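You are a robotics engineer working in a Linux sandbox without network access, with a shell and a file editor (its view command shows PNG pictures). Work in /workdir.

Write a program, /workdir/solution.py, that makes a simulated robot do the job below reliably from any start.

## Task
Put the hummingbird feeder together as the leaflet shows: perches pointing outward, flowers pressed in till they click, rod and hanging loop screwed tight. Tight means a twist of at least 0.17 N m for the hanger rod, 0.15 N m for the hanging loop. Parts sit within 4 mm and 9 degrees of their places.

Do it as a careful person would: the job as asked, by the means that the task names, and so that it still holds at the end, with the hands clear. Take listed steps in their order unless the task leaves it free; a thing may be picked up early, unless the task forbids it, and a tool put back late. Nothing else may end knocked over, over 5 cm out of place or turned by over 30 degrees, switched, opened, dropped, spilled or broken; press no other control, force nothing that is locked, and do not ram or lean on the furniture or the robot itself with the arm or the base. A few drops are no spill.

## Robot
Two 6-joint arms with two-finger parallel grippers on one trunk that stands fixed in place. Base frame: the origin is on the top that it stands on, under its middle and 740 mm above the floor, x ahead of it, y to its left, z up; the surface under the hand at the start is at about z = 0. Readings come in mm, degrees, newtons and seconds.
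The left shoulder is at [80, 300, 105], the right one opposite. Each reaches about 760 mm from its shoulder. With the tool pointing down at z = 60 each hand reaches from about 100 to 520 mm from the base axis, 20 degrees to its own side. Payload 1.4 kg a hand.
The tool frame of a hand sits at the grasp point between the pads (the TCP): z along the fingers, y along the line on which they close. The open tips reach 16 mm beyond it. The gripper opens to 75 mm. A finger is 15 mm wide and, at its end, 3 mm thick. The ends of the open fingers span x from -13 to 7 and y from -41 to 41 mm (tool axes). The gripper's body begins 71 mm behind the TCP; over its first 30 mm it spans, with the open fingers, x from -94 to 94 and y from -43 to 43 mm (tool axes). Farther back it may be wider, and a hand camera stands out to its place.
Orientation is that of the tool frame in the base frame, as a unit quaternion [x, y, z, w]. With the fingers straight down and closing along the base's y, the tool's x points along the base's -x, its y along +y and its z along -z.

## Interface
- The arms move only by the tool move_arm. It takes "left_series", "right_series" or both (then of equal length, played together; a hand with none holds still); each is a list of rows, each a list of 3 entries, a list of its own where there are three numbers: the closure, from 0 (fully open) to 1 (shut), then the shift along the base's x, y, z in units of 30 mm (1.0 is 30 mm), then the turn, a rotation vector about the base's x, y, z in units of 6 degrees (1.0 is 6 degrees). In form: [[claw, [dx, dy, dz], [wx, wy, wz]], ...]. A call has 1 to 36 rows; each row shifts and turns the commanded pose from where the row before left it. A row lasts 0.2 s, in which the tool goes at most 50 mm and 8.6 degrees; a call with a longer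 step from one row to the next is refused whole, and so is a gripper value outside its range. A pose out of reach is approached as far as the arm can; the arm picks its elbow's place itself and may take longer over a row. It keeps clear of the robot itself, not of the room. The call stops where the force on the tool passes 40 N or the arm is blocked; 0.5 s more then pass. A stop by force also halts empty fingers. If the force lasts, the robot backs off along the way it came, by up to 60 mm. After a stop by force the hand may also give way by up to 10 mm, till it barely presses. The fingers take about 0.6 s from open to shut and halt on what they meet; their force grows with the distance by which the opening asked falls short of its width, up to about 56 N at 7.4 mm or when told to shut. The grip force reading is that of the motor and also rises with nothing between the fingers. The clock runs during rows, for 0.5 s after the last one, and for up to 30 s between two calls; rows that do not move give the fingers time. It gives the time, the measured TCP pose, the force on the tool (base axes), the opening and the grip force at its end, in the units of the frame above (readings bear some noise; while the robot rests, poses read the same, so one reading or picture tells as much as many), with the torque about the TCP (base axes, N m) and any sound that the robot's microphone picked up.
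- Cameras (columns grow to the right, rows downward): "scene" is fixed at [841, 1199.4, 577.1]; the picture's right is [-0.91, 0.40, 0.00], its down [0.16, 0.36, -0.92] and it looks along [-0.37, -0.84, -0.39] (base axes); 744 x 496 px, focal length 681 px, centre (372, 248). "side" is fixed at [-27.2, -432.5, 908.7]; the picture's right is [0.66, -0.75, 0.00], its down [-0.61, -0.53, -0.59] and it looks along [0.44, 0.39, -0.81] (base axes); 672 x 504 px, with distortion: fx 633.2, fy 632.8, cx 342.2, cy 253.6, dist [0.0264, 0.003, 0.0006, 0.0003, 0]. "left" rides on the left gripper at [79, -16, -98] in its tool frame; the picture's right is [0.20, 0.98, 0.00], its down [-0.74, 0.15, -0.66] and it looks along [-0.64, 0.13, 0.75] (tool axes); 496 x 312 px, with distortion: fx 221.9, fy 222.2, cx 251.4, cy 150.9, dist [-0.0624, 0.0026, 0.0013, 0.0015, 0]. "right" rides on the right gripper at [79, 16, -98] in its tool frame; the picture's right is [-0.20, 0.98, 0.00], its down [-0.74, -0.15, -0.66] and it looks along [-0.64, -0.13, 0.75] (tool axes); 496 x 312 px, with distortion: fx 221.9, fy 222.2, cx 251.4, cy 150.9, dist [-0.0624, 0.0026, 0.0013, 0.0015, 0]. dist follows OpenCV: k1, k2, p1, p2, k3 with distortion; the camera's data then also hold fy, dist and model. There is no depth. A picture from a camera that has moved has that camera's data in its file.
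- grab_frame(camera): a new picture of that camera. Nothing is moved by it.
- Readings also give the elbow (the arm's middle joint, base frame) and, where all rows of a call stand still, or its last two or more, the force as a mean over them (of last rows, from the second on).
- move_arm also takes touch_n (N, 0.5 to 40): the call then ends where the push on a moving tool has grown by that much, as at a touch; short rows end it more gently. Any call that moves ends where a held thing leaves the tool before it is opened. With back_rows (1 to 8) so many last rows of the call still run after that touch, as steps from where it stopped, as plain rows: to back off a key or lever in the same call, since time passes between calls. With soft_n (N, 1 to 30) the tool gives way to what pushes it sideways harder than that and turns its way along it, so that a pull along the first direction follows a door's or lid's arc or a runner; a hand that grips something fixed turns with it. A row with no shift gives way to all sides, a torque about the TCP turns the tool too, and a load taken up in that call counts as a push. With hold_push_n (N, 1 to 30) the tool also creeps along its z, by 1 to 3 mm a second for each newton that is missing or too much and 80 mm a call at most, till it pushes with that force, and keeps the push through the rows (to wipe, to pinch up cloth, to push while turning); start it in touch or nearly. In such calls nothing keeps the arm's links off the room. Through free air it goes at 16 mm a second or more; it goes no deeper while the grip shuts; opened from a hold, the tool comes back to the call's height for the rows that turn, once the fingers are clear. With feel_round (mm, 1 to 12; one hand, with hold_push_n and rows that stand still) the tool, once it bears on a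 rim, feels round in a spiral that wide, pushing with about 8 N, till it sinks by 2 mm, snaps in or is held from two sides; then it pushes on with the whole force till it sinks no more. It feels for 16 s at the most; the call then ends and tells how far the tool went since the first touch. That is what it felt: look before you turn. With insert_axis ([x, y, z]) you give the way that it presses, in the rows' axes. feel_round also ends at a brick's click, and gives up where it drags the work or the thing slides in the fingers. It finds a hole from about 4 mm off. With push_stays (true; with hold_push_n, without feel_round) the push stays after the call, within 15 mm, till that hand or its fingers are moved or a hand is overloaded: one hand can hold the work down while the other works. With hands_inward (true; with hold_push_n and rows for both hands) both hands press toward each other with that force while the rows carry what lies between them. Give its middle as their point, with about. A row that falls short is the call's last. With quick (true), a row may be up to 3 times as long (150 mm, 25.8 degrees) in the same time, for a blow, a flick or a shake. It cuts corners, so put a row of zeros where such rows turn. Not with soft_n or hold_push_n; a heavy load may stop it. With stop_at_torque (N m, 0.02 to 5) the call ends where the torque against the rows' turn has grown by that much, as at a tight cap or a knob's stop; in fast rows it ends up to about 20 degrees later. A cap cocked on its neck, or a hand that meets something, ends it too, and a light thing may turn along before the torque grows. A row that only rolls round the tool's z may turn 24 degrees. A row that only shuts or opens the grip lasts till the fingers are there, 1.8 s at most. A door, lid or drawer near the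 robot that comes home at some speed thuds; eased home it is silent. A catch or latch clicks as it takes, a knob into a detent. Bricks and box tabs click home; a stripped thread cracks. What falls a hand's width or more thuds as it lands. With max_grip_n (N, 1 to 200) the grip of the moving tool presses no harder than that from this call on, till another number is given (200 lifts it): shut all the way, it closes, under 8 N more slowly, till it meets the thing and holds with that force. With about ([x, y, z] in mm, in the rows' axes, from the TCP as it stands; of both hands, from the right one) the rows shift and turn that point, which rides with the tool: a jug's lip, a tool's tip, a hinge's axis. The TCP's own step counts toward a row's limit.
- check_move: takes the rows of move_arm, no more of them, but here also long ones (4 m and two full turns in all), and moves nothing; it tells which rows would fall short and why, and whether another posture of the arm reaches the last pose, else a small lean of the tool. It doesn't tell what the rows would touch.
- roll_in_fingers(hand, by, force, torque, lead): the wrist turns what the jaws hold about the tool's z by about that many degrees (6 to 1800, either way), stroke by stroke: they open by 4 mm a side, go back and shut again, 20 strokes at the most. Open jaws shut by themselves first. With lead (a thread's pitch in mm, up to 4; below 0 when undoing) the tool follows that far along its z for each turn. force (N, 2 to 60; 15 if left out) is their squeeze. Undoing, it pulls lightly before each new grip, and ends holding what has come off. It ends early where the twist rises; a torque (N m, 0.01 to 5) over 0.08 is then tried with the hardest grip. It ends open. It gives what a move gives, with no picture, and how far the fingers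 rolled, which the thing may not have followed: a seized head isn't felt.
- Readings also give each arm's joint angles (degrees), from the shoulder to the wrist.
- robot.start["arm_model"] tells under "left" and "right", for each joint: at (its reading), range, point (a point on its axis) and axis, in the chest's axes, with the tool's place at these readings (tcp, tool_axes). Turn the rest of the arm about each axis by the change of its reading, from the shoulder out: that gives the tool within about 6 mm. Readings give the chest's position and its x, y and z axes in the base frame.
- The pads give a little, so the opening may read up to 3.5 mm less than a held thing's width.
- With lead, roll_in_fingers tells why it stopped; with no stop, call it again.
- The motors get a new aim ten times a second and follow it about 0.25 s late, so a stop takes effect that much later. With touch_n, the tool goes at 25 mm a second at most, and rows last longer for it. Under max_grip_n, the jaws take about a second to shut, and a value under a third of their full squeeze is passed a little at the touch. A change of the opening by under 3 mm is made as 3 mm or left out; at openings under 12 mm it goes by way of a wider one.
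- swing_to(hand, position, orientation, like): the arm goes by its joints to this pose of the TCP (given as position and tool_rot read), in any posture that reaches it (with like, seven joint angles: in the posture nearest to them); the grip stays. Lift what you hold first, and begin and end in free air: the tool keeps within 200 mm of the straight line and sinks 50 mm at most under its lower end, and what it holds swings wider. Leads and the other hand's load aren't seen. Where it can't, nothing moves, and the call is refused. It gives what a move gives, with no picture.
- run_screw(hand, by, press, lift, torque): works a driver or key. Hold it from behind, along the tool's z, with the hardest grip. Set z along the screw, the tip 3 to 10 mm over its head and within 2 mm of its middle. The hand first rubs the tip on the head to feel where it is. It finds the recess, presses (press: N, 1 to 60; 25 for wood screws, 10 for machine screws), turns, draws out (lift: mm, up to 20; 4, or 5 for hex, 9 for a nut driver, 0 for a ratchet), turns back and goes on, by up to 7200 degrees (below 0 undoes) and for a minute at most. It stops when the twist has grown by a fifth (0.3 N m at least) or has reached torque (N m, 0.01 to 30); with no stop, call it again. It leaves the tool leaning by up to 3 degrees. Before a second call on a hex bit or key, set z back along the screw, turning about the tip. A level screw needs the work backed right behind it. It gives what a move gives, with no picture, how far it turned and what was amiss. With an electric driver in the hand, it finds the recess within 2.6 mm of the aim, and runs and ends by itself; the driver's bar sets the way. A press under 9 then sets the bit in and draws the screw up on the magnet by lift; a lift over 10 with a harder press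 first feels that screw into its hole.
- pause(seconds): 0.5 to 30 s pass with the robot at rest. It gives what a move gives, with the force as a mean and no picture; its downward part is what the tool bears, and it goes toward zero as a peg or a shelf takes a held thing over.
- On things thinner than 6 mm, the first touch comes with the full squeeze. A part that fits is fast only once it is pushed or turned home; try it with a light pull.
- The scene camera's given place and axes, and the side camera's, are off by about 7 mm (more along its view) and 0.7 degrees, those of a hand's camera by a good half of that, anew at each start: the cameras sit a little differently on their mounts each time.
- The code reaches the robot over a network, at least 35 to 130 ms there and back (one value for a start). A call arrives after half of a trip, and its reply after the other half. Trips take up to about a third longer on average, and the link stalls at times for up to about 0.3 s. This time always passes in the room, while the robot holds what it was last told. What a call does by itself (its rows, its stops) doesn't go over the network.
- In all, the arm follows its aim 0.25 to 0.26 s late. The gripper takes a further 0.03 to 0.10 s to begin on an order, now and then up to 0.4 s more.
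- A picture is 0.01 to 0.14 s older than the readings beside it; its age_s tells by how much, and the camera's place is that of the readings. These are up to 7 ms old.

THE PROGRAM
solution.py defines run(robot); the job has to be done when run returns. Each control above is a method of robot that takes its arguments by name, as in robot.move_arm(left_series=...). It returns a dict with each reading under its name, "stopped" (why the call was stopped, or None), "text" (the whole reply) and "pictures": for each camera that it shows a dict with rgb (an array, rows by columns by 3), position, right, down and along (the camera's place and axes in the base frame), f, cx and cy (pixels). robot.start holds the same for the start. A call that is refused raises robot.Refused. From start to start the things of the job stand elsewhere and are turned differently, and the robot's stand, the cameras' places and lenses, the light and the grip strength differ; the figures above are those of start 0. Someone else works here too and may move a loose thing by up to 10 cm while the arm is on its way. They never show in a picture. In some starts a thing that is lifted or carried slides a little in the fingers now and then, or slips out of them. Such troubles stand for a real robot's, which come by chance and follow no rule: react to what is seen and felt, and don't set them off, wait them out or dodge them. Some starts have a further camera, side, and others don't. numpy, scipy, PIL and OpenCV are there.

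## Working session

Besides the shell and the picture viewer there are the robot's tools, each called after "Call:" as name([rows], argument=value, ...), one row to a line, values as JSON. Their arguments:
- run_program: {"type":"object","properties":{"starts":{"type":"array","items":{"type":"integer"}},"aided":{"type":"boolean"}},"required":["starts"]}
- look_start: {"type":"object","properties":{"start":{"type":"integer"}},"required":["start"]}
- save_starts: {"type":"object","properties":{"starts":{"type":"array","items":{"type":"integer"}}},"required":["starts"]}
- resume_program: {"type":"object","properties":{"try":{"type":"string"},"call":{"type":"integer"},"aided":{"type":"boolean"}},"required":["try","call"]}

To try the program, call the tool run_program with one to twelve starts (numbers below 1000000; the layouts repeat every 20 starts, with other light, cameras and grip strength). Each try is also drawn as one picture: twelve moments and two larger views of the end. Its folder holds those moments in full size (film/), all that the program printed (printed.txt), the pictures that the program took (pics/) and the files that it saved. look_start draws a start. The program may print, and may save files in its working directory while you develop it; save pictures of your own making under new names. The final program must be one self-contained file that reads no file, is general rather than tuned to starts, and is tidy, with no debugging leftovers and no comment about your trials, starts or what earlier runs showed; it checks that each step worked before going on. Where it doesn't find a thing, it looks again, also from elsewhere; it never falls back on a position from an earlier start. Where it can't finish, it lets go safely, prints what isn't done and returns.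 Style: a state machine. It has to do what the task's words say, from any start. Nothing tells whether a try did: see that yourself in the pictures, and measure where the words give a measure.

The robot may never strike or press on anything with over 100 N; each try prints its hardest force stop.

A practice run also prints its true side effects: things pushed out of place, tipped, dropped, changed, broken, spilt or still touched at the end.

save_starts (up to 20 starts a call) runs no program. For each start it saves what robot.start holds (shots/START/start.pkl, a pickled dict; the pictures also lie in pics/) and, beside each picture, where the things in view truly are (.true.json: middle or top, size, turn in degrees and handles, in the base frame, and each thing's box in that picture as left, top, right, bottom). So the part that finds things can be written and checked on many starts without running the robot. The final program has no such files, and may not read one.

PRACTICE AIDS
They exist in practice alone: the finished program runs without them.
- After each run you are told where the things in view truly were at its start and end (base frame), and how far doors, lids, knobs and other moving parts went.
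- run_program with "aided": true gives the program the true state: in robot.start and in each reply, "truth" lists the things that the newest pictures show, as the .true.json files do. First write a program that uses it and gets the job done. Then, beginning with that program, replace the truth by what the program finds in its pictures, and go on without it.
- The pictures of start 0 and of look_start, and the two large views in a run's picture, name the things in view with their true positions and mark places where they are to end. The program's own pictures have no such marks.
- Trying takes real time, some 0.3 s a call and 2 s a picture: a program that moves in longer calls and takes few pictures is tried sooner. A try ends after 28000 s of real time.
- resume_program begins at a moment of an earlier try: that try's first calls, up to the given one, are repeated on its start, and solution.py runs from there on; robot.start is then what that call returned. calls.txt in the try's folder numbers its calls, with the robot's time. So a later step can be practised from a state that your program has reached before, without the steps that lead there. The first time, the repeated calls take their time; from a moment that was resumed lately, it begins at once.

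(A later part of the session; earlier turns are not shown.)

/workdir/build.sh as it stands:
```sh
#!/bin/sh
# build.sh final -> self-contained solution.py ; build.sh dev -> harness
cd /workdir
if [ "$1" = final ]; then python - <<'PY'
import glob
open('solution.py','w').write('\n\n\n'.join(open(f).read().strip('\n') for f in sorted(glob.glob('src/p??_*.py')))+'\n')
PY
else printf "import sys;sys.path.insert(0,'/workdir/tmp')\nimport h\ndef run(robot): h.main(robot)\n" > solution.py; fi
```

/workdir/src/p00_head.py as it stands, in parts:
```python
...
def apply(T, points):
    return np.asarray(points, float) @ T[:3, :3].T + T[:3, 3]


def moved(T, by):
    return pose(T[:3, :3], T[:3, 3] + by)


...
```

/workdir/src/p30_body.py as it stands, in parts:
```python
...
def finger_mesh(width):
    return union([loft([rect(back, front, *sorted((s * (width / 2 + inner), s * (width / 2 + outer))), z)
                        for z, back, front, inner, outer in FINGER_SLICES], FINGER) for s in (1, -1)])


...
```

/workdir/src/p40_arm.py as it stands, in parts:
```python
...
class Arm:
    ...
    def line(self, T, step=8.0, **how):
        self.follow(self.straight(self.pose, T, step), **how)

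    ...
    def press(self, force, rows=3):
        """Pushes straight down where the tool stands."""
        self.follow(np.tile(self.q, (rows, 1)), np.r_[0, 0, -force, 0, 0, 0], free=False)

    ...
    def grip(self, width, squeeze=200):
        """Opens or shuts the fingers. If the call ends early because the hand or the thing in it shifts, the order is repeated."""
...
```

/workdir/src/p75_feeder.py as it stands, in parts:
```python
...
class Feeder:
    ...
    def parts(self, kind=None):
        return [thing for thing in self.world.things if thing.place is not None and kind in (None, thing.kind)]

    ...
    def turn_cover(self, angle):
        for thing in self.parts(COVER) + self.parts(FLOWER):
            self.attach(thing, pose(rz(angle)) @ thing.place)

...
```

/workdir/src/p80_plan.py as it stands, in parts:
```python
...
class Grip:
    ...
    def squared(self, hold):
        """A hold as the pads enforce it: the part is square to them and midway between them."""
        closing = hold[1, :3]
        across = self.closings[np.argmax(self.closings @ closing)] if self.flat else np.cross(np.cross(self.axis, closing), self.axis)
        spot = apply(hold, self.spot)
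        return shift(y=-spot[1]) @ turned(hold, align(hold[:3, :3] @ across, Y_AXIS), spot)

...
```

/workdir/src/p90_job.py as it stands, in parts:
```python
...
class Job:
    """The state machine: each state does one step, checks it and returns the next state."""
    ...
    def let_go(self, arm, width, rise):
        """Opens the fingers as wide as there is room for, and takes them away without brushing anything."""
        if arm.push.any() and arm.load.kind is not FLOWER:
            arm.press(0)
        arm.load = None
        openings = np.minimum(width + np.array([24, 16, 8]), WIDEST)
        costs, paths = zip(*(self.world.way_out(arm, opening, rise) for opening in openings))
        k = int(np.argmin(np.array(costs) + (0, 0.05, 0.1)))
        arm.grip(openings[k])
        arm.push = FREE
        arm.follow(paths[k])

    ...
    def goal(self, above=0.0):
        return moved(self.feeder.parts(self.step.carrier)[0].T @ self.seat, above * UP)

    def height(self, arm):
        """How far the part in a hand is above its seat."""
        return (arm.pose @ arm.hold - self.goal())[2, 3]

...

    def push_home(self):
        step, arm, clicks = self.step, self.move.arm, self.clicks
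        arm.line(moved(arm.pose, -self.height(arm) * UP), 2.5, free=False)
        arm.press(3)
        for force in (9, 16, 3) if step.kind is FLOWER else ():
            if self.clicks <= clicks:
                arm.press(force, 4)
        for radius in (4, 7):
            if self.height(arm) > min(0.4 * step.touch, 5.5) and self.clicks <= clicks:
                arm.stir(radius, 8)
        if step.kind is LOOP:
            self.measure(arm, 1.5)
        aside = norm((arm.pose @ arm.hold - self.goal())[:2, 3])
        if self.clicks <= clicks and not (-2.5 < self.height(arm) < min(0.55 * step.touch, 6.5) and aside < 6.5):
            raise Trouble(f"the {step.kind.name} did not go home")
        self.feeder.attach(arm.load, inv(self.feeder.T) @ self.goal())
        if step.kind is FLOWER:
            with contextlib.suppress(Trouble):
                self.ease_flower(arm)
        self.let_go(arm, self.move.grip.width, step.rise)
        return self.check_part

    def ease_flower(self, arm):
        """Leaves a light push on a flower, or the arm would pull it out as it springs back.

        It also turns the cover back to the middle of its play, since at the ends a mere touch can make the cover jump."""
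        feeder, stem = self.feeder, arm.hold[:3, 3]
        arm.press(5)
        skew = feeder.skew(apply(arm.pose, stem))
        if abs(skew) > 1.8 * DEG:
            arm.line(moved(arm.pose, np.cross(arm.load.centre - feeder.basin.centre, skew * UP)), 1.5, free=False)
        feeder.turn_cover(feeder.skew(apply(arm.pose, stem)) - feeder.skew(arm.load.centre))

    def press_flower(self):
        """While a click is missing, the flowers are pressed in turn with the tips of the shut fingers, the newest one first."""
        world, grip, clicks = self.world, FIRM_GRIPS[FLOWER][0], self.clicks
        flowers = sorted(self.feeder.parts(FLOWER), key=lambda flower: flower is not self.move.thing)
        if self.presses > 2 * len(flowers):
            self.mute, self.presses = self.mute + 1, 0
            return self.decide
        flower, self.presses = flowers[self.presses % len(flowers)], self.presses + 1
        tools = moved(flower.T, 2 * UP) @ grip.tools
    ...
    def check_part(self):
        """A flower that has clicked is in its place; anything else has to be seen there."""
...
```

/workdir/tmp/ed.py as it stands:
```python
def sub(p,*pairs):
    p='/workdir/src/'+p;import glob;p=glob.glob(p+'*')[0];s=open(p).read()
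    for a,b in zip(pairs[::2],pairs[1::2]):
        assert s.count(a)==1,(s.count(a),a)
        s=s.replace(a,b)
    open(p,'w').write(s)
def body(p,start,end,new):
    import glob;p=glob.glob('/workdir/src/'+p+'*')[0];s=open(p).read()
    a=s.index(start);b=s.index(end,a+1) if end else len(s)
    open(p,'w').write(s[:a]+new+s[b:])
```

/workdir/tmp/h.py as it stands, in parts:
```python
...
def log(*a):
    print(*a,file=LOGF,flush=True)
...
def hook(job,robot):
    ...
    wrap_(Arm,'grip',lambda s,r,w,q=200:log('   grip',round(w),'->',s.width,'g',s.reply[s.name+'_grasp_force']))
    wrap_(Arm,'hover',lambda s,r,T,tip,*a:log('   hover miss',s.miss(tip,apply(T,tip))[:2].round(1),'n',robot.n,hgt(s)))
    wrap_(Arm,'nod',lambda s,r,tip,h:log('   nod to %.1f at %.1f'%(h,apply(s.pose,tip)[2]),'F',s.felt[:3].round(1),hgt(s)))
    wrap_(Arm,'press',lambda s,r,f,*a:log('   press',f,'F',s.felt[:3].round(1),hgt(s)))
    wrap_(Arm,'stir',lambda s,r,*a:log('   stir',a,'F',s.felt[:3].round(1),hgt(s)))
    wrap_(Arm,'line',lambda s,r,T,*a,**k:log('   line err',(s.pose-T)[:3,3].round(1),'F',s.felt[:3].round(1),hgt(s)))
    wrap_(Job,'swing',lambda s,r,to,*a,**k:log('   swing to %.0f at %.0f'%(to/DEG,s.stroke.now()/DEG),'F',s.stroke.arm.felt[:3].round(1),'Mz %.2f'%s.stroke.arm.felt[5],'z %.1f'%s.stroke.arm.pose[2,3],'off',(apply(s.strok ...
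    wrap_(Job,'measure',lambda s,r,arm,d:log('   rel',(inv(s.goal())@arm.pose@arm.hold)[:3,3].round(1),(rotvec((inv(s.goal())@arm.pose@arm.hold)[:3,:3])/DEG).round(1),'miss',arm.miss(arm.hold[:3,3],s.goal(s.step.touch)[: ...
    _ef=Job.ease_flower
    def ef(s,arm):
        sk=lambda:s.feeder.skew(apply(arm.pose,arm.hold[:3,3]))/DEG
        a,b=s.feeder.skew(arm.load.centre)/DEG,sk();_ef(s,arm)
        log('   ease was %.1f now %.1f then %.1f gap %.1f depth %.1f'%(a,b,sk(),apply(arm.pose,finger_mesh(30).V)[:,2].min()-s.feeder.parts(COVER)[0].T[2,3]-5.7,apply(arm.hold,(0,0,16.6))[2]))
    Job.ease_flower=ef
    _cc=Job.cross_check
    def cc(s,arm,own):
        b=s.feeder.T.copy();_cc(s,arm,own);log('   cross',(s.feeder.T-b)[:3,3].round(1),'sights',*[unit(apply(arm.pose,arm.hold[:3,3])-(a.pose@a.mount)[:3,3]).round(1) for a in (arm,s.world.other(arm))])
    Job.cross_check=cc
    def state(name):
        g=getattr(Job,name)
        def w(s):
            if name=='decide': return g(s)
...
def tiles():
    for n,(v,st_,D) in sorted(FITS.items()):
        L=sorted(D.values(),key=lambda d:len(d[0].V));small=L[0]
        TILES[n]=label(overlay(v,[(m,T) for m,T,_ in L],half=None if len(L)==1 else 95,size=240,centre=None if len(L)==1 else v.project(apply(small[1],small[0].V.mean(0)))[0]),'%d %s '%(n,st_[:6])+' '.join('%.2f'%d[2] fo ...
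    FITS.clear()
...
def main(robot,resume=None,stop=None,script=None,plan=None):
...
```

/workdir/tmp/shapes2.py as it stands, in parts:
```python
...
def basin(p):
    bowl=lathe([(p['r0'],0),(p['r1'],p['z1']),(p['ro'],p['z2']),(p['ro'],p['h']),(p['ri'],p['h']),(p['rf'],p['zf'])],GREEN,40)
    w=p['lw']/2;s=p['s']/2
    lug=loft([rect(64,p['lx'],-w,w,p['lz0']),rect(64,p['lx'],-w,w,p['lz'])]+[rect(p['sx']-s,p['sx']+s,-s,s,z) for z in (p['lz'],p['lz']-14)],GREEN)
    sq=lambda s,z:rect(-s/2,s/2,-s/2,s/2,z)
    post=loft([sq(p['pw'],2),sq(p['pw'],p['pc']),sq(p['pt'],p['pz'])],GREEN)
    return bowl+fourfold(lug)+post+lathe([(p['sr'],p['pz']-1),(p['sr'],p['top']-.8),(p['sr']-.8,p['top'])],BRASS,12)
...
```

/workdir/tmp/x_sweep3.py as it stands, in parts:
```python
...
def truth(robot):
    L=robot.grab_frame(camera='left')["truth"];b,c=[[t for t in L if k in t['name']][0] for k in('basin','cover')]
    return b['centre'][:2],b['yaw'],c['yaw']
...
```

```bash
cd /workdir && sed -n 1,110p runs/086_start355/log.txt | cut -c1-170
```

```text
begin call 357 t 0
push_home call 357 t 0
   line err [ 0.  -0.3  0.3] F [ 0.2 -0.4  1.7]  h 0.3
   press 3 F [ 1.2 -1.2  2.3]  h 0.8
   press 9 F [-0.4  0.2  5.4]  h 0.0
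  heard snap
   press 16 F [-2.5  1.7 12.6]  h -0.5
   press 5 F [-1.7  1.5  3.3] 
   line err [-2.1  1.7 -0.6] F [-4.4  3.   4.2] 
   ease was 3.1 now 2.8 then 3.1 gap 2.1 depth 12.1
   grip 46 -> 45.6 g 0.0
check_part call 365 t 781
    fit asm v[366] s 0.80 seen 1849 d [ 0.2 -0.2  0.2  0.2 -0.5  0.2]
    fit asm v[366] s 0.87 seen 1255 d [ 0.   0.1  0.1 -0.1  0.   0.1]
  truth [327.0, 22.0, 40.0] 11.0 0 mine [327.   22.8  40.8] skew 5
choose_part call 366 t 781
  plan flower [384. 101.  10.] [0. 0. 1.] left mount w 30 cost 2.1 tilts 22 22 to [357. -41.  30.]
approach call 366 t 781
   grip 75 -> 74.5 g 0.0
    fit flower v[369] s 0.77 seen 202 d [ 0.1  0.9  1.4 -0.4 -0.1  0.8]
grasp call 369 t 789
   grip 42 -> 41.6 g 0.1
   line err [ 1.2 -1.1  2.4] F [-0.2 -0.4  1.2] 
    fit flower v[372, 369] s 0.78 seen 399 d [ 0.2 -0.4 -0.3 -0.7  0.  -0.2]
   line err [ 0.7 -1.1  2.6] F [0.1 0.3 1.2] 
   nod to 16.6 at 14.5 F [-1.8  1.2 -0.1] 
   grip 0 -> 29.4 g 53.1
   line err [ 0.6 -0.5  0.7] F [ 0.3 -0.2 -1.8] 
    fit flower v[377] s 0.54 seen 190 d [ 0.2  0.7  1.1 -1.1 -0.3 -0.6]
    fit flower v[377] s 0.54 seen 192 d [-0.1  1.   1.  -1.  -0.3 -0.7]
    fit flower v[377] s 0.53 seen 190 d [ 0.3  3.6 -0.7 14.3 -4.1 -0.6]
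    fit flower v[377] s 0.44 seen 168 d [ -0.3  -2.6   0.2 -10.6   2.1   0.6]
    fit flower v[377] s 0.45 seen 208 d [ 0.6  5.   0.2 23.2 -6.4 -0.3]
    fit flower v[377] s 0.34 seen 174 d [-2.1 -1.2 -0.4  0.   5.1  1.3]
line_up call 377 t 801
    fit asm v[379] s 0.85 seen 1285 d [ 0.7 -0.3 -0.7  0.1  0.3 -0.1]
    fit asm v[379] s 0.84 seen 808 d [ 0.  -0.   0.1 -0.1 -0.   0. ]
    fit flower v[379] s 0.48 seen 179 d [ 0.9 -2.8 -1.6 -1.1 -0.2 -0.8]
    fit flower v[379] s 0.50 seen 178 d [ 0.6 -2.9 -3.1 -0.8 -0.4 -0.7]
    fit flower v[379] s 0.50 seen 178 d [ 0.1 -0.9 -4.  14.3  2.4 -0.7]
    fit flower v[379] s 0.52 seen 176 d [  1.5  -5.3  -1.9 -16.1  -3.6   0. ]
    fit flower v[379] s 0.48 seen 178 d [-1.3  4.2 -3.5 34.4  5.9  0.5]
    fit flower v[379] s 0.25 seen 198 d [ 0.6 -1.4 -3.3 -0.9  2.6  5.7]
  TROUBLE the flower is not seen well in the fingers
recover call 379 t 805
   press -0.0 F [ 0.2  0.2 -0. ] 
   press -0.0 F [-0.7 -1.   1.2] 
lay_down call 381 t 808
    fit flower v[383] s 0.53 seen 185 d [ 0.2 -0.  -0.2  1.  -0.  -0.6]
    fit flower v[383] s 0.53 seen 185 d [-0.1 -0.  -0.4  1.1 -0.3 -0.8]
    fit flower v[383] s 0.54 seen 186 d [-0.5  2.5 -2.1 16.8 -0.1 -0.8]
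    fit flower v[383] s 0.52 seen 170 d [  0.4  -2.7   0.5 -14.1  -1.1   0.1]
    fit flower v[383] s 0.40 seen 209 d [-0.6  4.7 -0.7 26.5  0.  -1.8]
    fit flower v[383] s 0.31 seen 199 d [ 1.3 -2.2 -0.7 -1.5  4.6  2.7]
   line err [-0.  -2.   3.5] F [0.7 0.2 1.6] 
   nod to 0.0 at 2.4 F [-0.1  0.6  0.9] 
   grip 54 -> 54.6 g 0.1
  truth [143.0, -43.0, 11.0] 103.0 0 mine [143.  -41.9  12.9] skew 5
stand_back call 387 t 823
   grip 75 -> 75.0 g 0.2
   grip 75 -> 75.0 g 0.0
search call 390 t 832
take_stock call 396 t 848
  stock [] leads []
choose_part call 396 t 848
  plan flower [141. -41.  10.] [-0. -0.  1.] right mount w 30 cost 1.2 tilts 7 7 to [358. -42.  29.]
approach call 396 t 848
   grip 75 -> 75.0 g 0.1
    fit flower v[399] s 0.83 seen 186 d [ 0.4  0.4 -0.3  0.7 -0.9 -0.5]
grasp call 399 t 854
   grip 42 -> 42.0 g 0.1
   line err [ 1.8 -0.8 -0.3] F [ 0.  -0.2  1.4] 
    fit flower v[402, 399] s 0.88 seen 394 d [-0.1  0.2  0.7  1.2 -0.6  0.6]
   line err [ 1.5 -0.   0.4] F [ 0.2 -0.5  1.2] 
   grip 0 -> 29.6 g 52.8
   line err [ 2.  -0.2 -0.9] F [-0.2  0.4 -2.2] 
    fit flower v[406] s 0.92 seen 192 d [-0.3 -0.7  1.2  0.7  0.9  0.3]
line_up call 406 t 864
    fit asm v[408] s 0.84 seen 1770 d [ 0.  -0.3  0.3 -0.5 -0.  -0.2]
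    fit asm v[408] s 0.80 seen 1049 d [-0.1 -0.   0.1  0.   0.   0.4]
    fit flower v[408] s 0.89 seen 191 d [ 0.5  0.6 -0.6  0.9 -0.1 -0.2]
   rel [-2.9 -1.2 28.7] [-1.4  0.1 -0.4] miss [ 1.2 -0.9]
enter call 408 t 868
   hover miss [ 0.3 -0. ] n 409  h 17.7
    fit asm v[410] s 0.85 seen 1760 d [-0.3  0.7  0.2  0.  -0.4 -0. ]
    fit asm v[410] s 0.78 seen 1117 d [-0.1 -0.1  0.1 -0.   0.   0.1]
    fit flower v[410] s 0.92 seen 192 d [ 0.   0.1  0.2  1.  -0.1 -0. ]
   rel [-1.4 -0.3 17.3] [-1.3  0.4 -0.1] miss [ 0.6 -0.5]
   nod to 33.7 at 33.2 F [-2.4 -2.4 -0.7]  h 3.1
push_home call 411 t 872
   line err [0.3 0.2 3.1] F [-0.5 -0.5  0.9]  h 3.1
   press 3 F [-0.9 -1.  -0.2]  h 3.6
   press 9 F [0.2 0.  3.9]  h 1.4
  heard snap
   press 16 F [-1.4 -1.5 12.1]  h 0.0
   press 5 F [-2.1 -1.8  3.1] 
   line err [ 1.   2.5 -0.1] F [1.  1.7 2.5] 
   ease was 4.3 now 4.1 then 3.2 gap 5.2 depth 12.8
   grip 46 -> 45.6 g 0.0
check_part call 419 t 887
    fit asm v[420] s 0.84 seen 1854 d [-0.3 -0.2  0.7  0.1  0.2  0.2]
    fit asm v[420] s 0.85 seen 1180 d [-0.1 -0.   0.1 -0.   0.   0.1]
  truth [357.0, -42.0, 40.0] 104.0 0 mine [357.  -42.   41.2] skew 4
choose_part call 420 t 887
  plan rod [ 418. -260.   66.] [-0. -0.  1.] right mount w 5.5 cost 1.6 tilts 22 22 to [310. -24.  61.]
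approach call 420 t 887
   grip 75 -> 74.5 g 0.1
    fit rod v[423] s 0.54 seen 214 d [-0.1 -0.   0.2  0.  -0.   2.9]
  TROUBLE the rod is not as it was seen
recover call 423 t 893
```

```bash
cd /workdir && python - <<'E'
import pickle,cv2,numpy as np
T=pickle.load(open('runs/086_start355/tiles.pkl','rb'))
L=[cv2.resize(T[n],(330,330)) for n in (369,372,377,379,383,402,406,408)]
cv2.imwrite('tmp/o.png',np.vstack([np.hstack(L[:4]),np.hstack(L[4:])]))
E
grep -n "def fit_held" -A22 src/p70_find.py
```

```text
274:def fit_held(view, move, others=None):
275-    """Fits the thing in an arm's fingers; it may have slid, or swung round the line on which they close."""
276-    kind, grip, tool = move.thing.kind, move.grip, move.arm.pose
277-    prior = tool @ grip.squared(move.arm.hold)
278-    tolerance, pivot = grip.play(prior, tool[:3, 1]), np.array(grip.spot, float)
279-    found = true_turn([view], kind, fit([view], kind.mesh, tool @ move.arm.hold, tolerance, others, prior=prior, centre=pivot), tolerance, others)
280-    for swings in ((0,), (-15, 15), (-35, 35)):
281-        guesses = [turned(prior, rotation(tool[:3, 1] * swing * DEG), apply(prior, pivot)) for swing in swings if found.score < 0.7]
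282-        found = better(found, [fit([view], kind.mesh, best_shift(view, kind.mesh, T, 16, others), tolerance / 3, others, prior=T, centre=pivot)
283-                               for T in guesses])
284-    return found
285-
286-
287-def vagueness(view, point):
288-    """The covariance of a point that one view has placed: it tells directions far better than distances."""
289-    sight = unit(point - view.T[:3, 3])
290-    return 0.35 ** 2 * np.eye(3) + 2.5 ** 2 * np.outer(sight, sight)
291-
292-
293-def origin_doubt(view, mesh, T, others):
294-    """The covariance that a fit in a view would leave for a mesh's origin."""
295-    outline = Outline(view, mesh, T, others, 80)
296-    outline.keep(outline.border())
```

View /workdir/tmp/o.png

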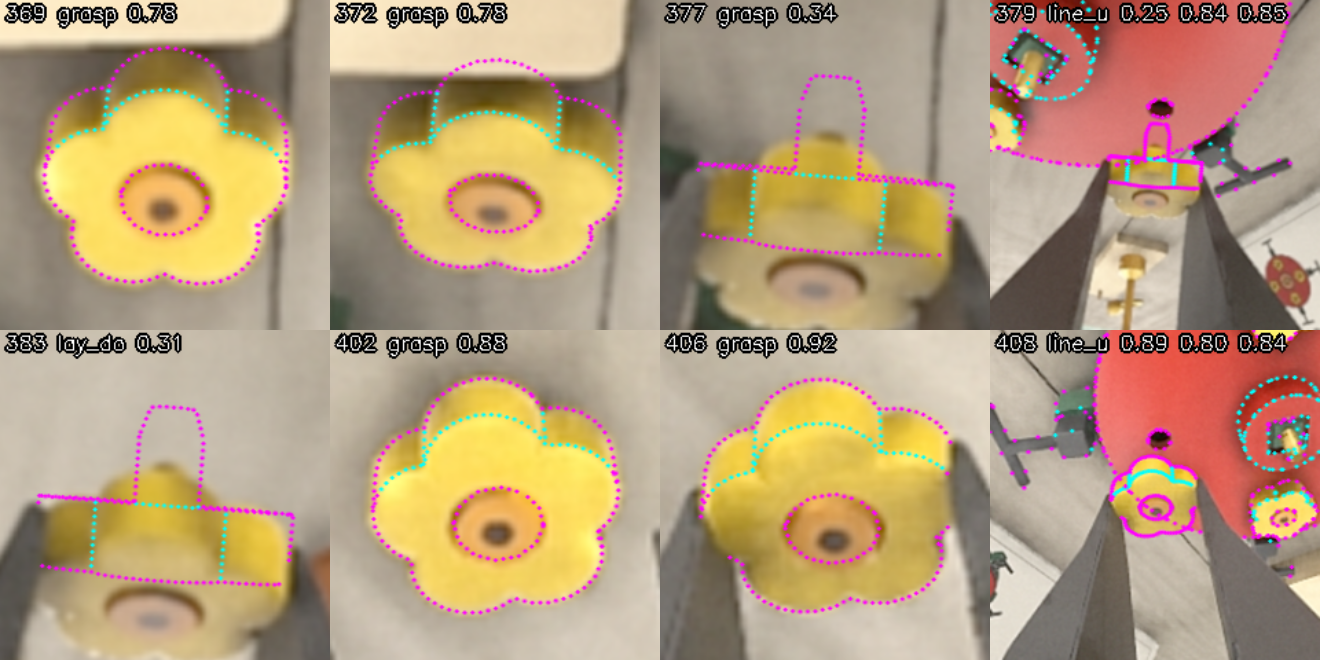

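```bash
cd /workdir/tmp && python - <<'E'
from ed import *
sub('p90','''        feeder, stem = self.feeder, arm.hold[:3, 3]
        arm.press(5)
        skew = feeder.skew(apply(arm.pose, stem))
        if abs(skew) > 1.8 * DEG:
            arm.line(moved(arm.pose, np.cross(arm.load.centre - feeder.basin.centre, skew * UP)), 1.5, free=False)
        feeder.turn_cover(feeder.skew(apply(arm.pose, stem)) - feeder.skew(arm.load.centre))
''','''        feeder, stem = self.feeder, arm.hold[:3, 3]
        arm.press(5)
        for lead in (2.5, 4, 5.5):
            skew = feeder.skew(apply(arm.pose, stem))
            if abs(skew) > 1.6 * DEG:
                turn = skew + np.sign(skew) * lead * DEG
                arm.line(moved(arm.pose, np.cross(arm.load.centre - feeder.basin.centre, turn * UP)), 1.5, free=False, still=1)
                arm.press(5)
        feeder.turn_cover(feeder.skew(apply(arm.pose, stem)) - feeder.skew(arm.load.centre))
''')
E
cd /workdir; cat > tmp/x_ease.py <<'E'
from x_sweep3 import *
def script(job,robot):
    arm=job.move.arm;thing=arm.load;hold=arm.hold.copy();rng=np.random.default_rng(2)
    job.push_home();job.check_part()
    def rel():
        s=truth(robot);return round((s[2]-s[1]+45)%90-45),s[0]
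    print('first',rel())
    for to in (12,-12,8,-8,12,-12,6,-6,12,-12,9,-9):
        T=moved(thing.T@inv(hold),1.0*UP)
        arm.grip(46);arm.line(moved(T,20*UP),4);arm.line(T,2.5,free=False);arm.grip(0,50)
        arm.load,arm.hold=thing,job.move.grip.squared(inv(arm.pose)@thing.T);arm.press(5)
        arm.line(moved(arm.pose,np.cross(thing.centre-job.feeder.basin.centre,-to*DEG*UP)),1.5,free=False);arm.press(16,4)
        a=rel();job.ease_flower(arm);job.let_go(arm,30,28);job.check_part()
        print(to,a[0],'->',rel(),'mine %.1f'%(job.feeder.skew(thing.centre)/DEG),job.clicks)
E
cat > solution.py <<'E'
import sys;sys.path.insert(0,'/workdir/tmp')
import h,x_ease
def run(robot): h.main(robot,resume=('074_start355',357,'push_home'),script=x_ease.script)
E
```

```text
(no output)
```

Call:
resume_program(try="074_start355", call=357, aided=true)

```text
start 355: the program ran to its end; ended at 1102 s after 215 calls; force stops 0; side effects: none; picture: runs/087_start355/film.png
truly, at the start (base frame, mm): feeder basin middle [369.0, -38.0, 34.0], turned -84.0 degrees; feeder cover middle [220.0, -280.0, 10.0], turned -99.0 degrees; bird perch middle [475.0, 265.0, 6.0], turned 86.0 degrees; bird perch middle [289.0, 104.0, 6.0], turned -6.0 degrees; bird perch middle [129.0, 188.0, 6.0], turned -42.0 degrees; bird perch middle [203.0, 347.0, 6.0], turned 71.0 degrees; ant moat middle [209.0, -116.0, 10.0], turned -155.0 degrees; feeding flower middle [255.0, 404.0, 11.0], turned 63.0 degrees; feeding flower middle [204.0, 169.0, 11.0], turned 7.0 degrees; feeding flower middle [189.0, -36.0, 11.0], turned -101.0 degrees; feeding flower middle [383.0, 101.0, 11.0], turned 88.0 degrees; hanger rod middle [420.0, -260.0, 66.0], turned -90.0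 degrees; hanging loop middle [472.0, -438.0, 8.0], turned 128.0 degrees; leaflet middle [590.0, -29.0, 133.0], turned -91.0 degrees
truly, at the end (base frame, mm): feeder basin middle [310.0, -27.0, 34.0], turned -114.0 degrees; feeder cover middle [311.0, -27.0, 44.0], turned -24.0 degrees; bird perch middle [269.0, -118.0, 24.0], turned -114.0 degrees; bird perch middle [352.0, 64.0, 24.0], turned 66.0 degrees; bird perch middle [219.0, 15.0, 24.0], turned 156.0 degrees; bird perch middle [402.0, -68.0, 24.0], turned -24.0 degrees; ant moat middle [209.0, -116.0, 10.0], turned -155.0 degrees; feeding flower middle [265.0, -7.0, 40.0], turned 33.0 degrees; feeding flower middle [331.0, 19.0, 40.0], turned 8.0 degrees; feeding flower middle [291.0, -73.0, 40.0], turned -97.0 degrees; feeding flower middle [383.0, 101.0, 11.0], turned 88.0 degrees; hanger rod middle [420.0, -260.0, 66.0], turned -90.0 degrees; hanging loop middle [472.0, -438.0, 8.0], turned 128.0 degrees; leaflet middle [590.0, -29.0, 133.0], turned -91.0 degrees
flower 3 is on
first (4, [310.0, -25.0])
flower 3 is on
12 4 -> (4, [310.0, -25.0]) mine 3.1 3
flower 3 is on
-12 3 -> (3, [311.0, -25.0]) mine 2.2 3
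flower 3 is on
8 3 -> (2, [311.0, -25.0]) mine 1.8 3
flower 3 is on
-8 2 -> (2, [311.0, -25.0]) mine 1.5 3
flower 3 is on
12 2 -> (2, [311.0, -26.0]) mine 1.2 3
flower 3 is on
-12 1 -> (0, [311.0, -26.0]) mine -0.3 3
flower 3 is on
6 0 -> (0, [311.0, -26.0]) mine -0.2 3
flower 3 is on
-6 0 -> (0, [311.0, -26.0]) mine 0.5 3
flower 3 is on
12 0 -> (0, [311.0, -27.0]) mine 1.4 3
flower 3 is on
-12 0 -> (0, [311.0, -27.0]) mine -0.2 3
flower 3 is on
9 0 -> (0, [311.0, -27.0]) mine 0.1 3
flower 3 is on
-9 0 -> (0, [310.0, -27.0]) mine 0.1 3
```

```bash
cd /workdir && sed -n 1,62p runs/087_start355/log.txt | cut -c1-150
```

```text
push_home call 357 t 0
   line err [ 0.2 -0.2  0.5] F [ 0.1 -0.2  1.2]  h 0.5
   press 3 F [ 1.1 -0.8  2.2]  h 0.9
   press 9 F [-0.5  0.6  5.5]  h 0.0
  heard snap
   press 16 F [-2.1  1.5 12.9]  h -0.3
   press 5 F [-1.4  1.   4.5] 
   line err [-3.7  3.1 -0.3] F [-5.3  3.6  3.1] 
   press 5 F [-1.9  2.1  2.8] 
   line err [-5.2  2.9 -0.1] F [-4.8  4.4  3.8] 
   press 5 F [-0.8  1.1  4. ] 
   line err [-5.8  3.9  0.5] F [-5.6  3.8  4.7] 
   press 5 F [-0.8  1.1  4.2] 
   ease was 3.1 now 2.9 then 3.6 gap 4.3 depth 12.1
   grip 46 -> 45.6 g 0.0
check_part call 370 t 790
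    fit asm v[371] s 0.81 seen 1725 d [ 0.3 -0.   0.2  0.2 -0.3 -0.1]
    fit asm v[371] s 0.85 seen 1197 d [-0.1 -0.   0.2 -0.   0.  -0.6]
  truth [328.0, 22.0, 40.0] 10.0 0 mine [327.6  22.8  40.7] skew 4
   grip 46 -> 45.6 g 0.0
   line err [-0.2 -1.   1.8] F [ 2.8 -2.2  1.2] 
   line err [ 0.1 -1.3  2.1] F [-0.1  0.1  1.1] 
   grip 0 -> 29.6 g 52.7
   press 5 F [-1.2  2.   3.1] 
   line err [ 8.2 -4.2  0.4] F [ 4.7 -2.8  5.3] 
   press 16 F [-0.   0.1 13.2] 
   press 5 F [-2.7  2.2  2.2] 
   line err [-3.8  2.1 -0.1] F [-4.4  2.8  4.5] 
   press 5 F [-2.   1.5  3. ] 
   line err [-4.8  2.4 -0.1] F [-4.1  4.1  3.1] 
   press 5 F [-2.2  2.3  2.5] 
   line err [-6.   3.8  0.2] F [-4.8  4.6  4. ] 
   press 5 F [-1.4  1.8  3.5] 
   ease was 2.9 now 2.8 then 4.2 gap 7.8 depth 14.8
   grip 46 -> 45.6 g 0.0
check_part call 389 t 820
    fit asm v[390] s 0.73 seen 1857 d [-0.4 -0.7 -0.1 -0.1 -0.1 -0.6]
    fit asm v[390] s 0.88 seen 1162 d [-0.1 -0.1  0.1 -0.   0.  -1. ]
  truth [328.0, 22.0, 40.0] 10.0 0 mine [327.6  22.   40.6] skew 4
   grip 46 -> 45.6 g 0.0
   line err [-0.1  0.7  1.1] F [ 2.8 -2.7  0.7] 
   line err [ 0.2 -0.3  1.2] F [-0.1  0.3  1.3] 
   grip 0 -> 29.6 g 53.0
   press 5 F [-0.2  0.5  3.6] 
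   line err [-8.7  4.1 -0.2] F [-4.8  4.4  4.2] 
   press 16 F [-1.1  1.4 15.4] 
   press 5 F [0.1 1.5 5.3] 
   line err [-3.9  3.6 -0.3] F [-4.3  3.7  4. ] 
   press 5 F [-2.1  2.8  2.7] 
   line err [-5.2  3.4 -0.4] F [-4.3  4.5  5.2] 
   press 5 F [-1.4  1.8  3.7] 
   line err [-6.7  3.7  0.2] F [-3.5  3.5  4.2] 
   press 5 F [-2.7  2.8  2.8] 
   ease was 3.1 now 3.5 then 4.4 gap 6.7 depth 14.1
   grip 46 -> 45.6 g 0.0
check_part call 408 t 850
    fit asm v[409] s 0.65 seen 1790 d [ 0.5  0.7 -0.   0.3  0.2  0.5]
    fit asm v[409] s 0.87 seen 1203 d [-0.2  0.   0.1 -0.  -0.  -2.2]
  truth [329.0, 21.0, 40.0] 10.0 0 mine [328.5  22.5  40.7] skew 3
   grip 46 -> 45.6 g 0.0
   line err [-0.6 -0.9  0.8] F [ 3.  -2.4  0.6] 
   line err [ 0.4 -2.1  3.7] F [ 0.8 -0.3  1.2] 
```

```bash
cd /workdir/tmp && python - <<'E'
from ed import *
s=open('../src/p90_job.py').read()
i=s.index("    def ease_flower");j=s.index("    def press_flower")
s=s[:i]+s[j:]
s=s.replace('''        if step.kind is FLOWER:
            with contextlib.suppress(Trouble):
                self.ease_flower(arm)
''','')
s=s.replace('''without brushing anything."""
        if arm.push.any() and arm.load.kind is not FLOWER:
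            arm.press(0)
''','''without brushing anything.

        A flower is pushed lightly till they are open, or the arm would pull it out as it springs back."""
        if arm.push.any():
            arm.press(5 * (arm.load.kind is FLOWER))
''')
s=s.replace('''    def push_home(self):
        step, arm, clicks = self.step, self.move.arm, self.clicks
        arm.line(moved(arm.pose, -self.height(arm) * UP), 2.5, free=False)
''','''    def centre_cover(self, arm):
        """Turns the cover, by the flower in its hole, to the middle of its play: at the ends a mere touch can make it jump."""
        feeder, stem = self.feeder, arm.hold[:3, 3]
        for lead in (1, 2, 3.5):
            skew = feeder.skew(apply(arm.pose, stem))
            if abs(skew) > 1.6 * DEG:
                turn = skew + np.sign(skew) * lead * DEG
                arm.line(moved(arm.pose, np.cross(apply(arm.pose, stem) - feeder.basin.centre, turn * UP)), 1.5, free=False)
        feeder.turn_cover(feeder.skew(apply(arm.pose, stem)) - feeder.skew(self.goal()[:3, 3]))

    def push_home(self):
        step, arm, clicks = self.step, self.move.arm, self.clicks
        arm.line(moved(arm.pose, -self.height(arm) * UP), 2.5, free=False)
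        if step.kind is FLOWER:
            self.centre_cover(arm)
''')
open('../src/p90_job.py','w').write(s)
s=open('h.py').read()
s=s.replace('''_ef=Job.ease_flower''','''_ef=Job.centre_cover''').replace('Job.ease_flower=ef','Job.centre_cover=ef').replace('s.feeder.skew(arm.load.centre)/DEG,sk();','s.feeder.skew(s.goal()[:3,3])/DEG,sk();')
s=s.replace('''log('   ease was %.1f now %.1f then %.1f gap %.1f depth %.1f'%(a,b,sk(),apply(arm.pose,finger_mesh(30).V)[:,2].min()-s.feeder.parts(COVER)[0].T[2,3]-5.7,apply(arm.hold,(0,0,16.6))[2]))''','''log('   ease was %.1f now %.1f then %.1f tip %.1f depth %.1f'%(a,b,sk(),apply(s.goal()@inv(arm.hold),finger_mesh(30).V)[:,2].min()-s.feeder.parts(COVER)[0].T[2,3]-5.7,apply(arm.hold,(0,0,16.6))[2]))''')
open('h.py','w').write(s)
E
cd /workdir; diff tmp/src_bak_074/p90_job.py src/p90_job.py; cat > tmp/x_ease.py <<'E'
from x_sweep3 import *
def script(job,robot):
    arm=job.move.arm;thing=arm.load
    def rel():
        s=truth(robot);return round((s[2]-s[1]+45)%90-45),s[0]
    print('first',rel())
    for to in (0,-7,7,-7,5,-5,8,-8,4,-4,8):
        if to:
            arm.line(moved(arm.pose,(4-job.height(arm))*UP),2.5,free=False)
            arm.line(moved(arm.pose,np.cross(job.goal()[:3,3]-job.feeder.basin.centre,-to*DEG*UP)),1.5,free=False)
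        arm.line(moved(arm.pose,-job.height(arm)*UP),2.5,free=False)
        a=rel();m=job.feeder.skew(apply(arm.pose,arm.hold[:3,3]))/DEG;n=robot.n;job.centre_cover(arm)
        print(to,'true',a[0],'mine %.1f'%m,'->',robot.n-n,'moves',rel(),'mine %.1f'%(job.feeder.skew(job.goal()[:3,3])/DEG),job.clicks)
    job.push_home();job.check_part();print(rel(),job.clicks)
E
```

```text
327c327,328
<         arm.follow(paths[k], FREE)
---
>         arm.push = FREE
>         arm.follow(paths[k])
440a442,451
>     def centre_cover(self, arm):
>         """Turns the cover, by the flower in its hole, to the middle of its play: at the ends a mere touch can make it jump."""
>         feeder, stem = self.feeder, arm.hold[:3, 3]
>         for lead in (1, 2, 3.5):
>             skew = feeder.skew(apply(arm.pose, stem))
>             if abs(skew) > 1.6 * DEG:
>                 turn = skew + np.sign(skew) * lead * DEG
>                 arm.line(moved(arm.pose, np.cross(apply(arm.pose, stem) - feeder.basin.centre, turn * UP)), 1.5, free=False)
>         feeder.turn_cover(feeder.skew(apply(arm.pose, stem)) - feeder.skew(self.goal()[:3, 3]))
> 
443a455,456
>         if step.kind is FLOWER:
>             self.centre_cover(arm)
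```

Call:
resume_program(try="074_start355", call=357, aided=true)

```text
start 355: the program ran to its end; ended at 848 s after 75 calls; force stops 0; side effects: none; picture: runs/088_start355/film.png
truly, at the start (base frame, mm): feeder basin middle [369.0, -38.0, 34.0], turned -84.0 degrees; feeder cover middle [220.0, -280.0, 10.0], turned -99.0 degrees; bird perch middle [475.0, 265.0, 6.0], turned 86.0 degrees; bird perch middle [289.0, 104.0, 6.0], turned -6.0 degrees; bird perch middle [129.0, 188.0, 6.0], turned -42.0 degrees; bird perch middle [203.0, 347.0, 6.0], turned 71.0 degrees; ant moat middle [209.0, -116.0, 10.0], turned -155.0 degrees; feeding flower middle [255.0, 404.0, 11.0], turned 63.0 degrees; feeding flower middle [204.0, 169.0, 11.0], turned 7.0 degrees; feeding flower middle [189.0, -36.0, 11.0], turned -101.0 degrees; feeding flower middle [383.0, 101.0, 11.0], turned 88.0 degrees; hanger rod middle [420.0, -260.0, 66.0], turned -90.0 degrees; hanging loop middle [472.0, -438.0, 8.0], turned 128.0 degrees; leaflet middle [590.0, -29.0, 133.0], turned -91.0 degrees
truly, at the end (base frame, mm): feeder basin middle [310.0, -25.0, 34.0], turned -114.0 degrees; feeder cover middle [310.0, -25.0, 44.0], turned -22.0 degrees; bird perch middle [270.0, -117.0, 24.0], turned -114.0 degrees; bird perch middle [351.0, 67.0, 24.0], turned 66.0 degrees; bird perch middle [219.0, 16.0, 24.0], turned 156.0 degrees; bird perch middle [402.0, -65.0, 24.0], turned -24.0 degrees; ant moat middle [209.0, -116.0, 10.0], turned -155.0 degrees; feeding flower middle [264.0, -6.0, 40.0], turned 35.0 degrees; feeding flower middle [329.0, 21.0, 40.0], turned 13.0 degrees; feeding flower middle [291.0, -72.0, 40.0], turned -95.0 degrees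; feeding flower middle [383.0, 101.0, 11.0], turned 88.0 degrees; hanger rod middle [420.0, -260.0, 66.0], turned -90.0 degrees; hanging loop middle [472.0, -438.0, 8.0], turned 128.0 degrees; leaflet middle [590.0, -29.0, 133.0], turned -91.0 degrees
first (5, [310.0, -25.0])
0 true 5 mine 3.7 -> 3 moves (1, [310.0, -25.0]) mine -0.7 2
-7 true -2 mine -3.9 -> 2 moves (0, [310.0, -25.0]) mine -0.3 2
7 true 1 mine 0.6 -> 0 moves (1, [310.0, -25.0]) mine 0.6 2
-7 true -2 mine -2.4 -> 1 moves (-1, [310.0, -25.0]) mine -1.1 2
5 true 1 mine 0.2 -> 0 moves (1, [310.0, -25.0]) mine 0.2 2
-5 true -2 mine -2.0 -> 3 moves (1, [310.0, -25.0]) mine 0.6 2
8 true 3 mine 1.9 -> 1 moves (1, [310.0, -25.0]) mine -0.1 2
-8 true -4 mine -4.8 -> 2 moves (0, [310.0, -25.0]) mine -0.3 2
4 true 1 mine -0.2 -> 0 moves (1, [310.0, -25.0]) mine -0.2 2
-4 true 0 mine -1.0 -> 0 moves (0, [310.0, -25.0]) mine -1.0 2
8 true 2 mine 0.8 -> 0 moves (2, [310.0, -25.0]) mine 0.8 2
flower 3 is on
(2, [310.0, -25.0]) 3
```

```bash
cd /workdir; ./build.sh dev
```

```text
(no output)
```

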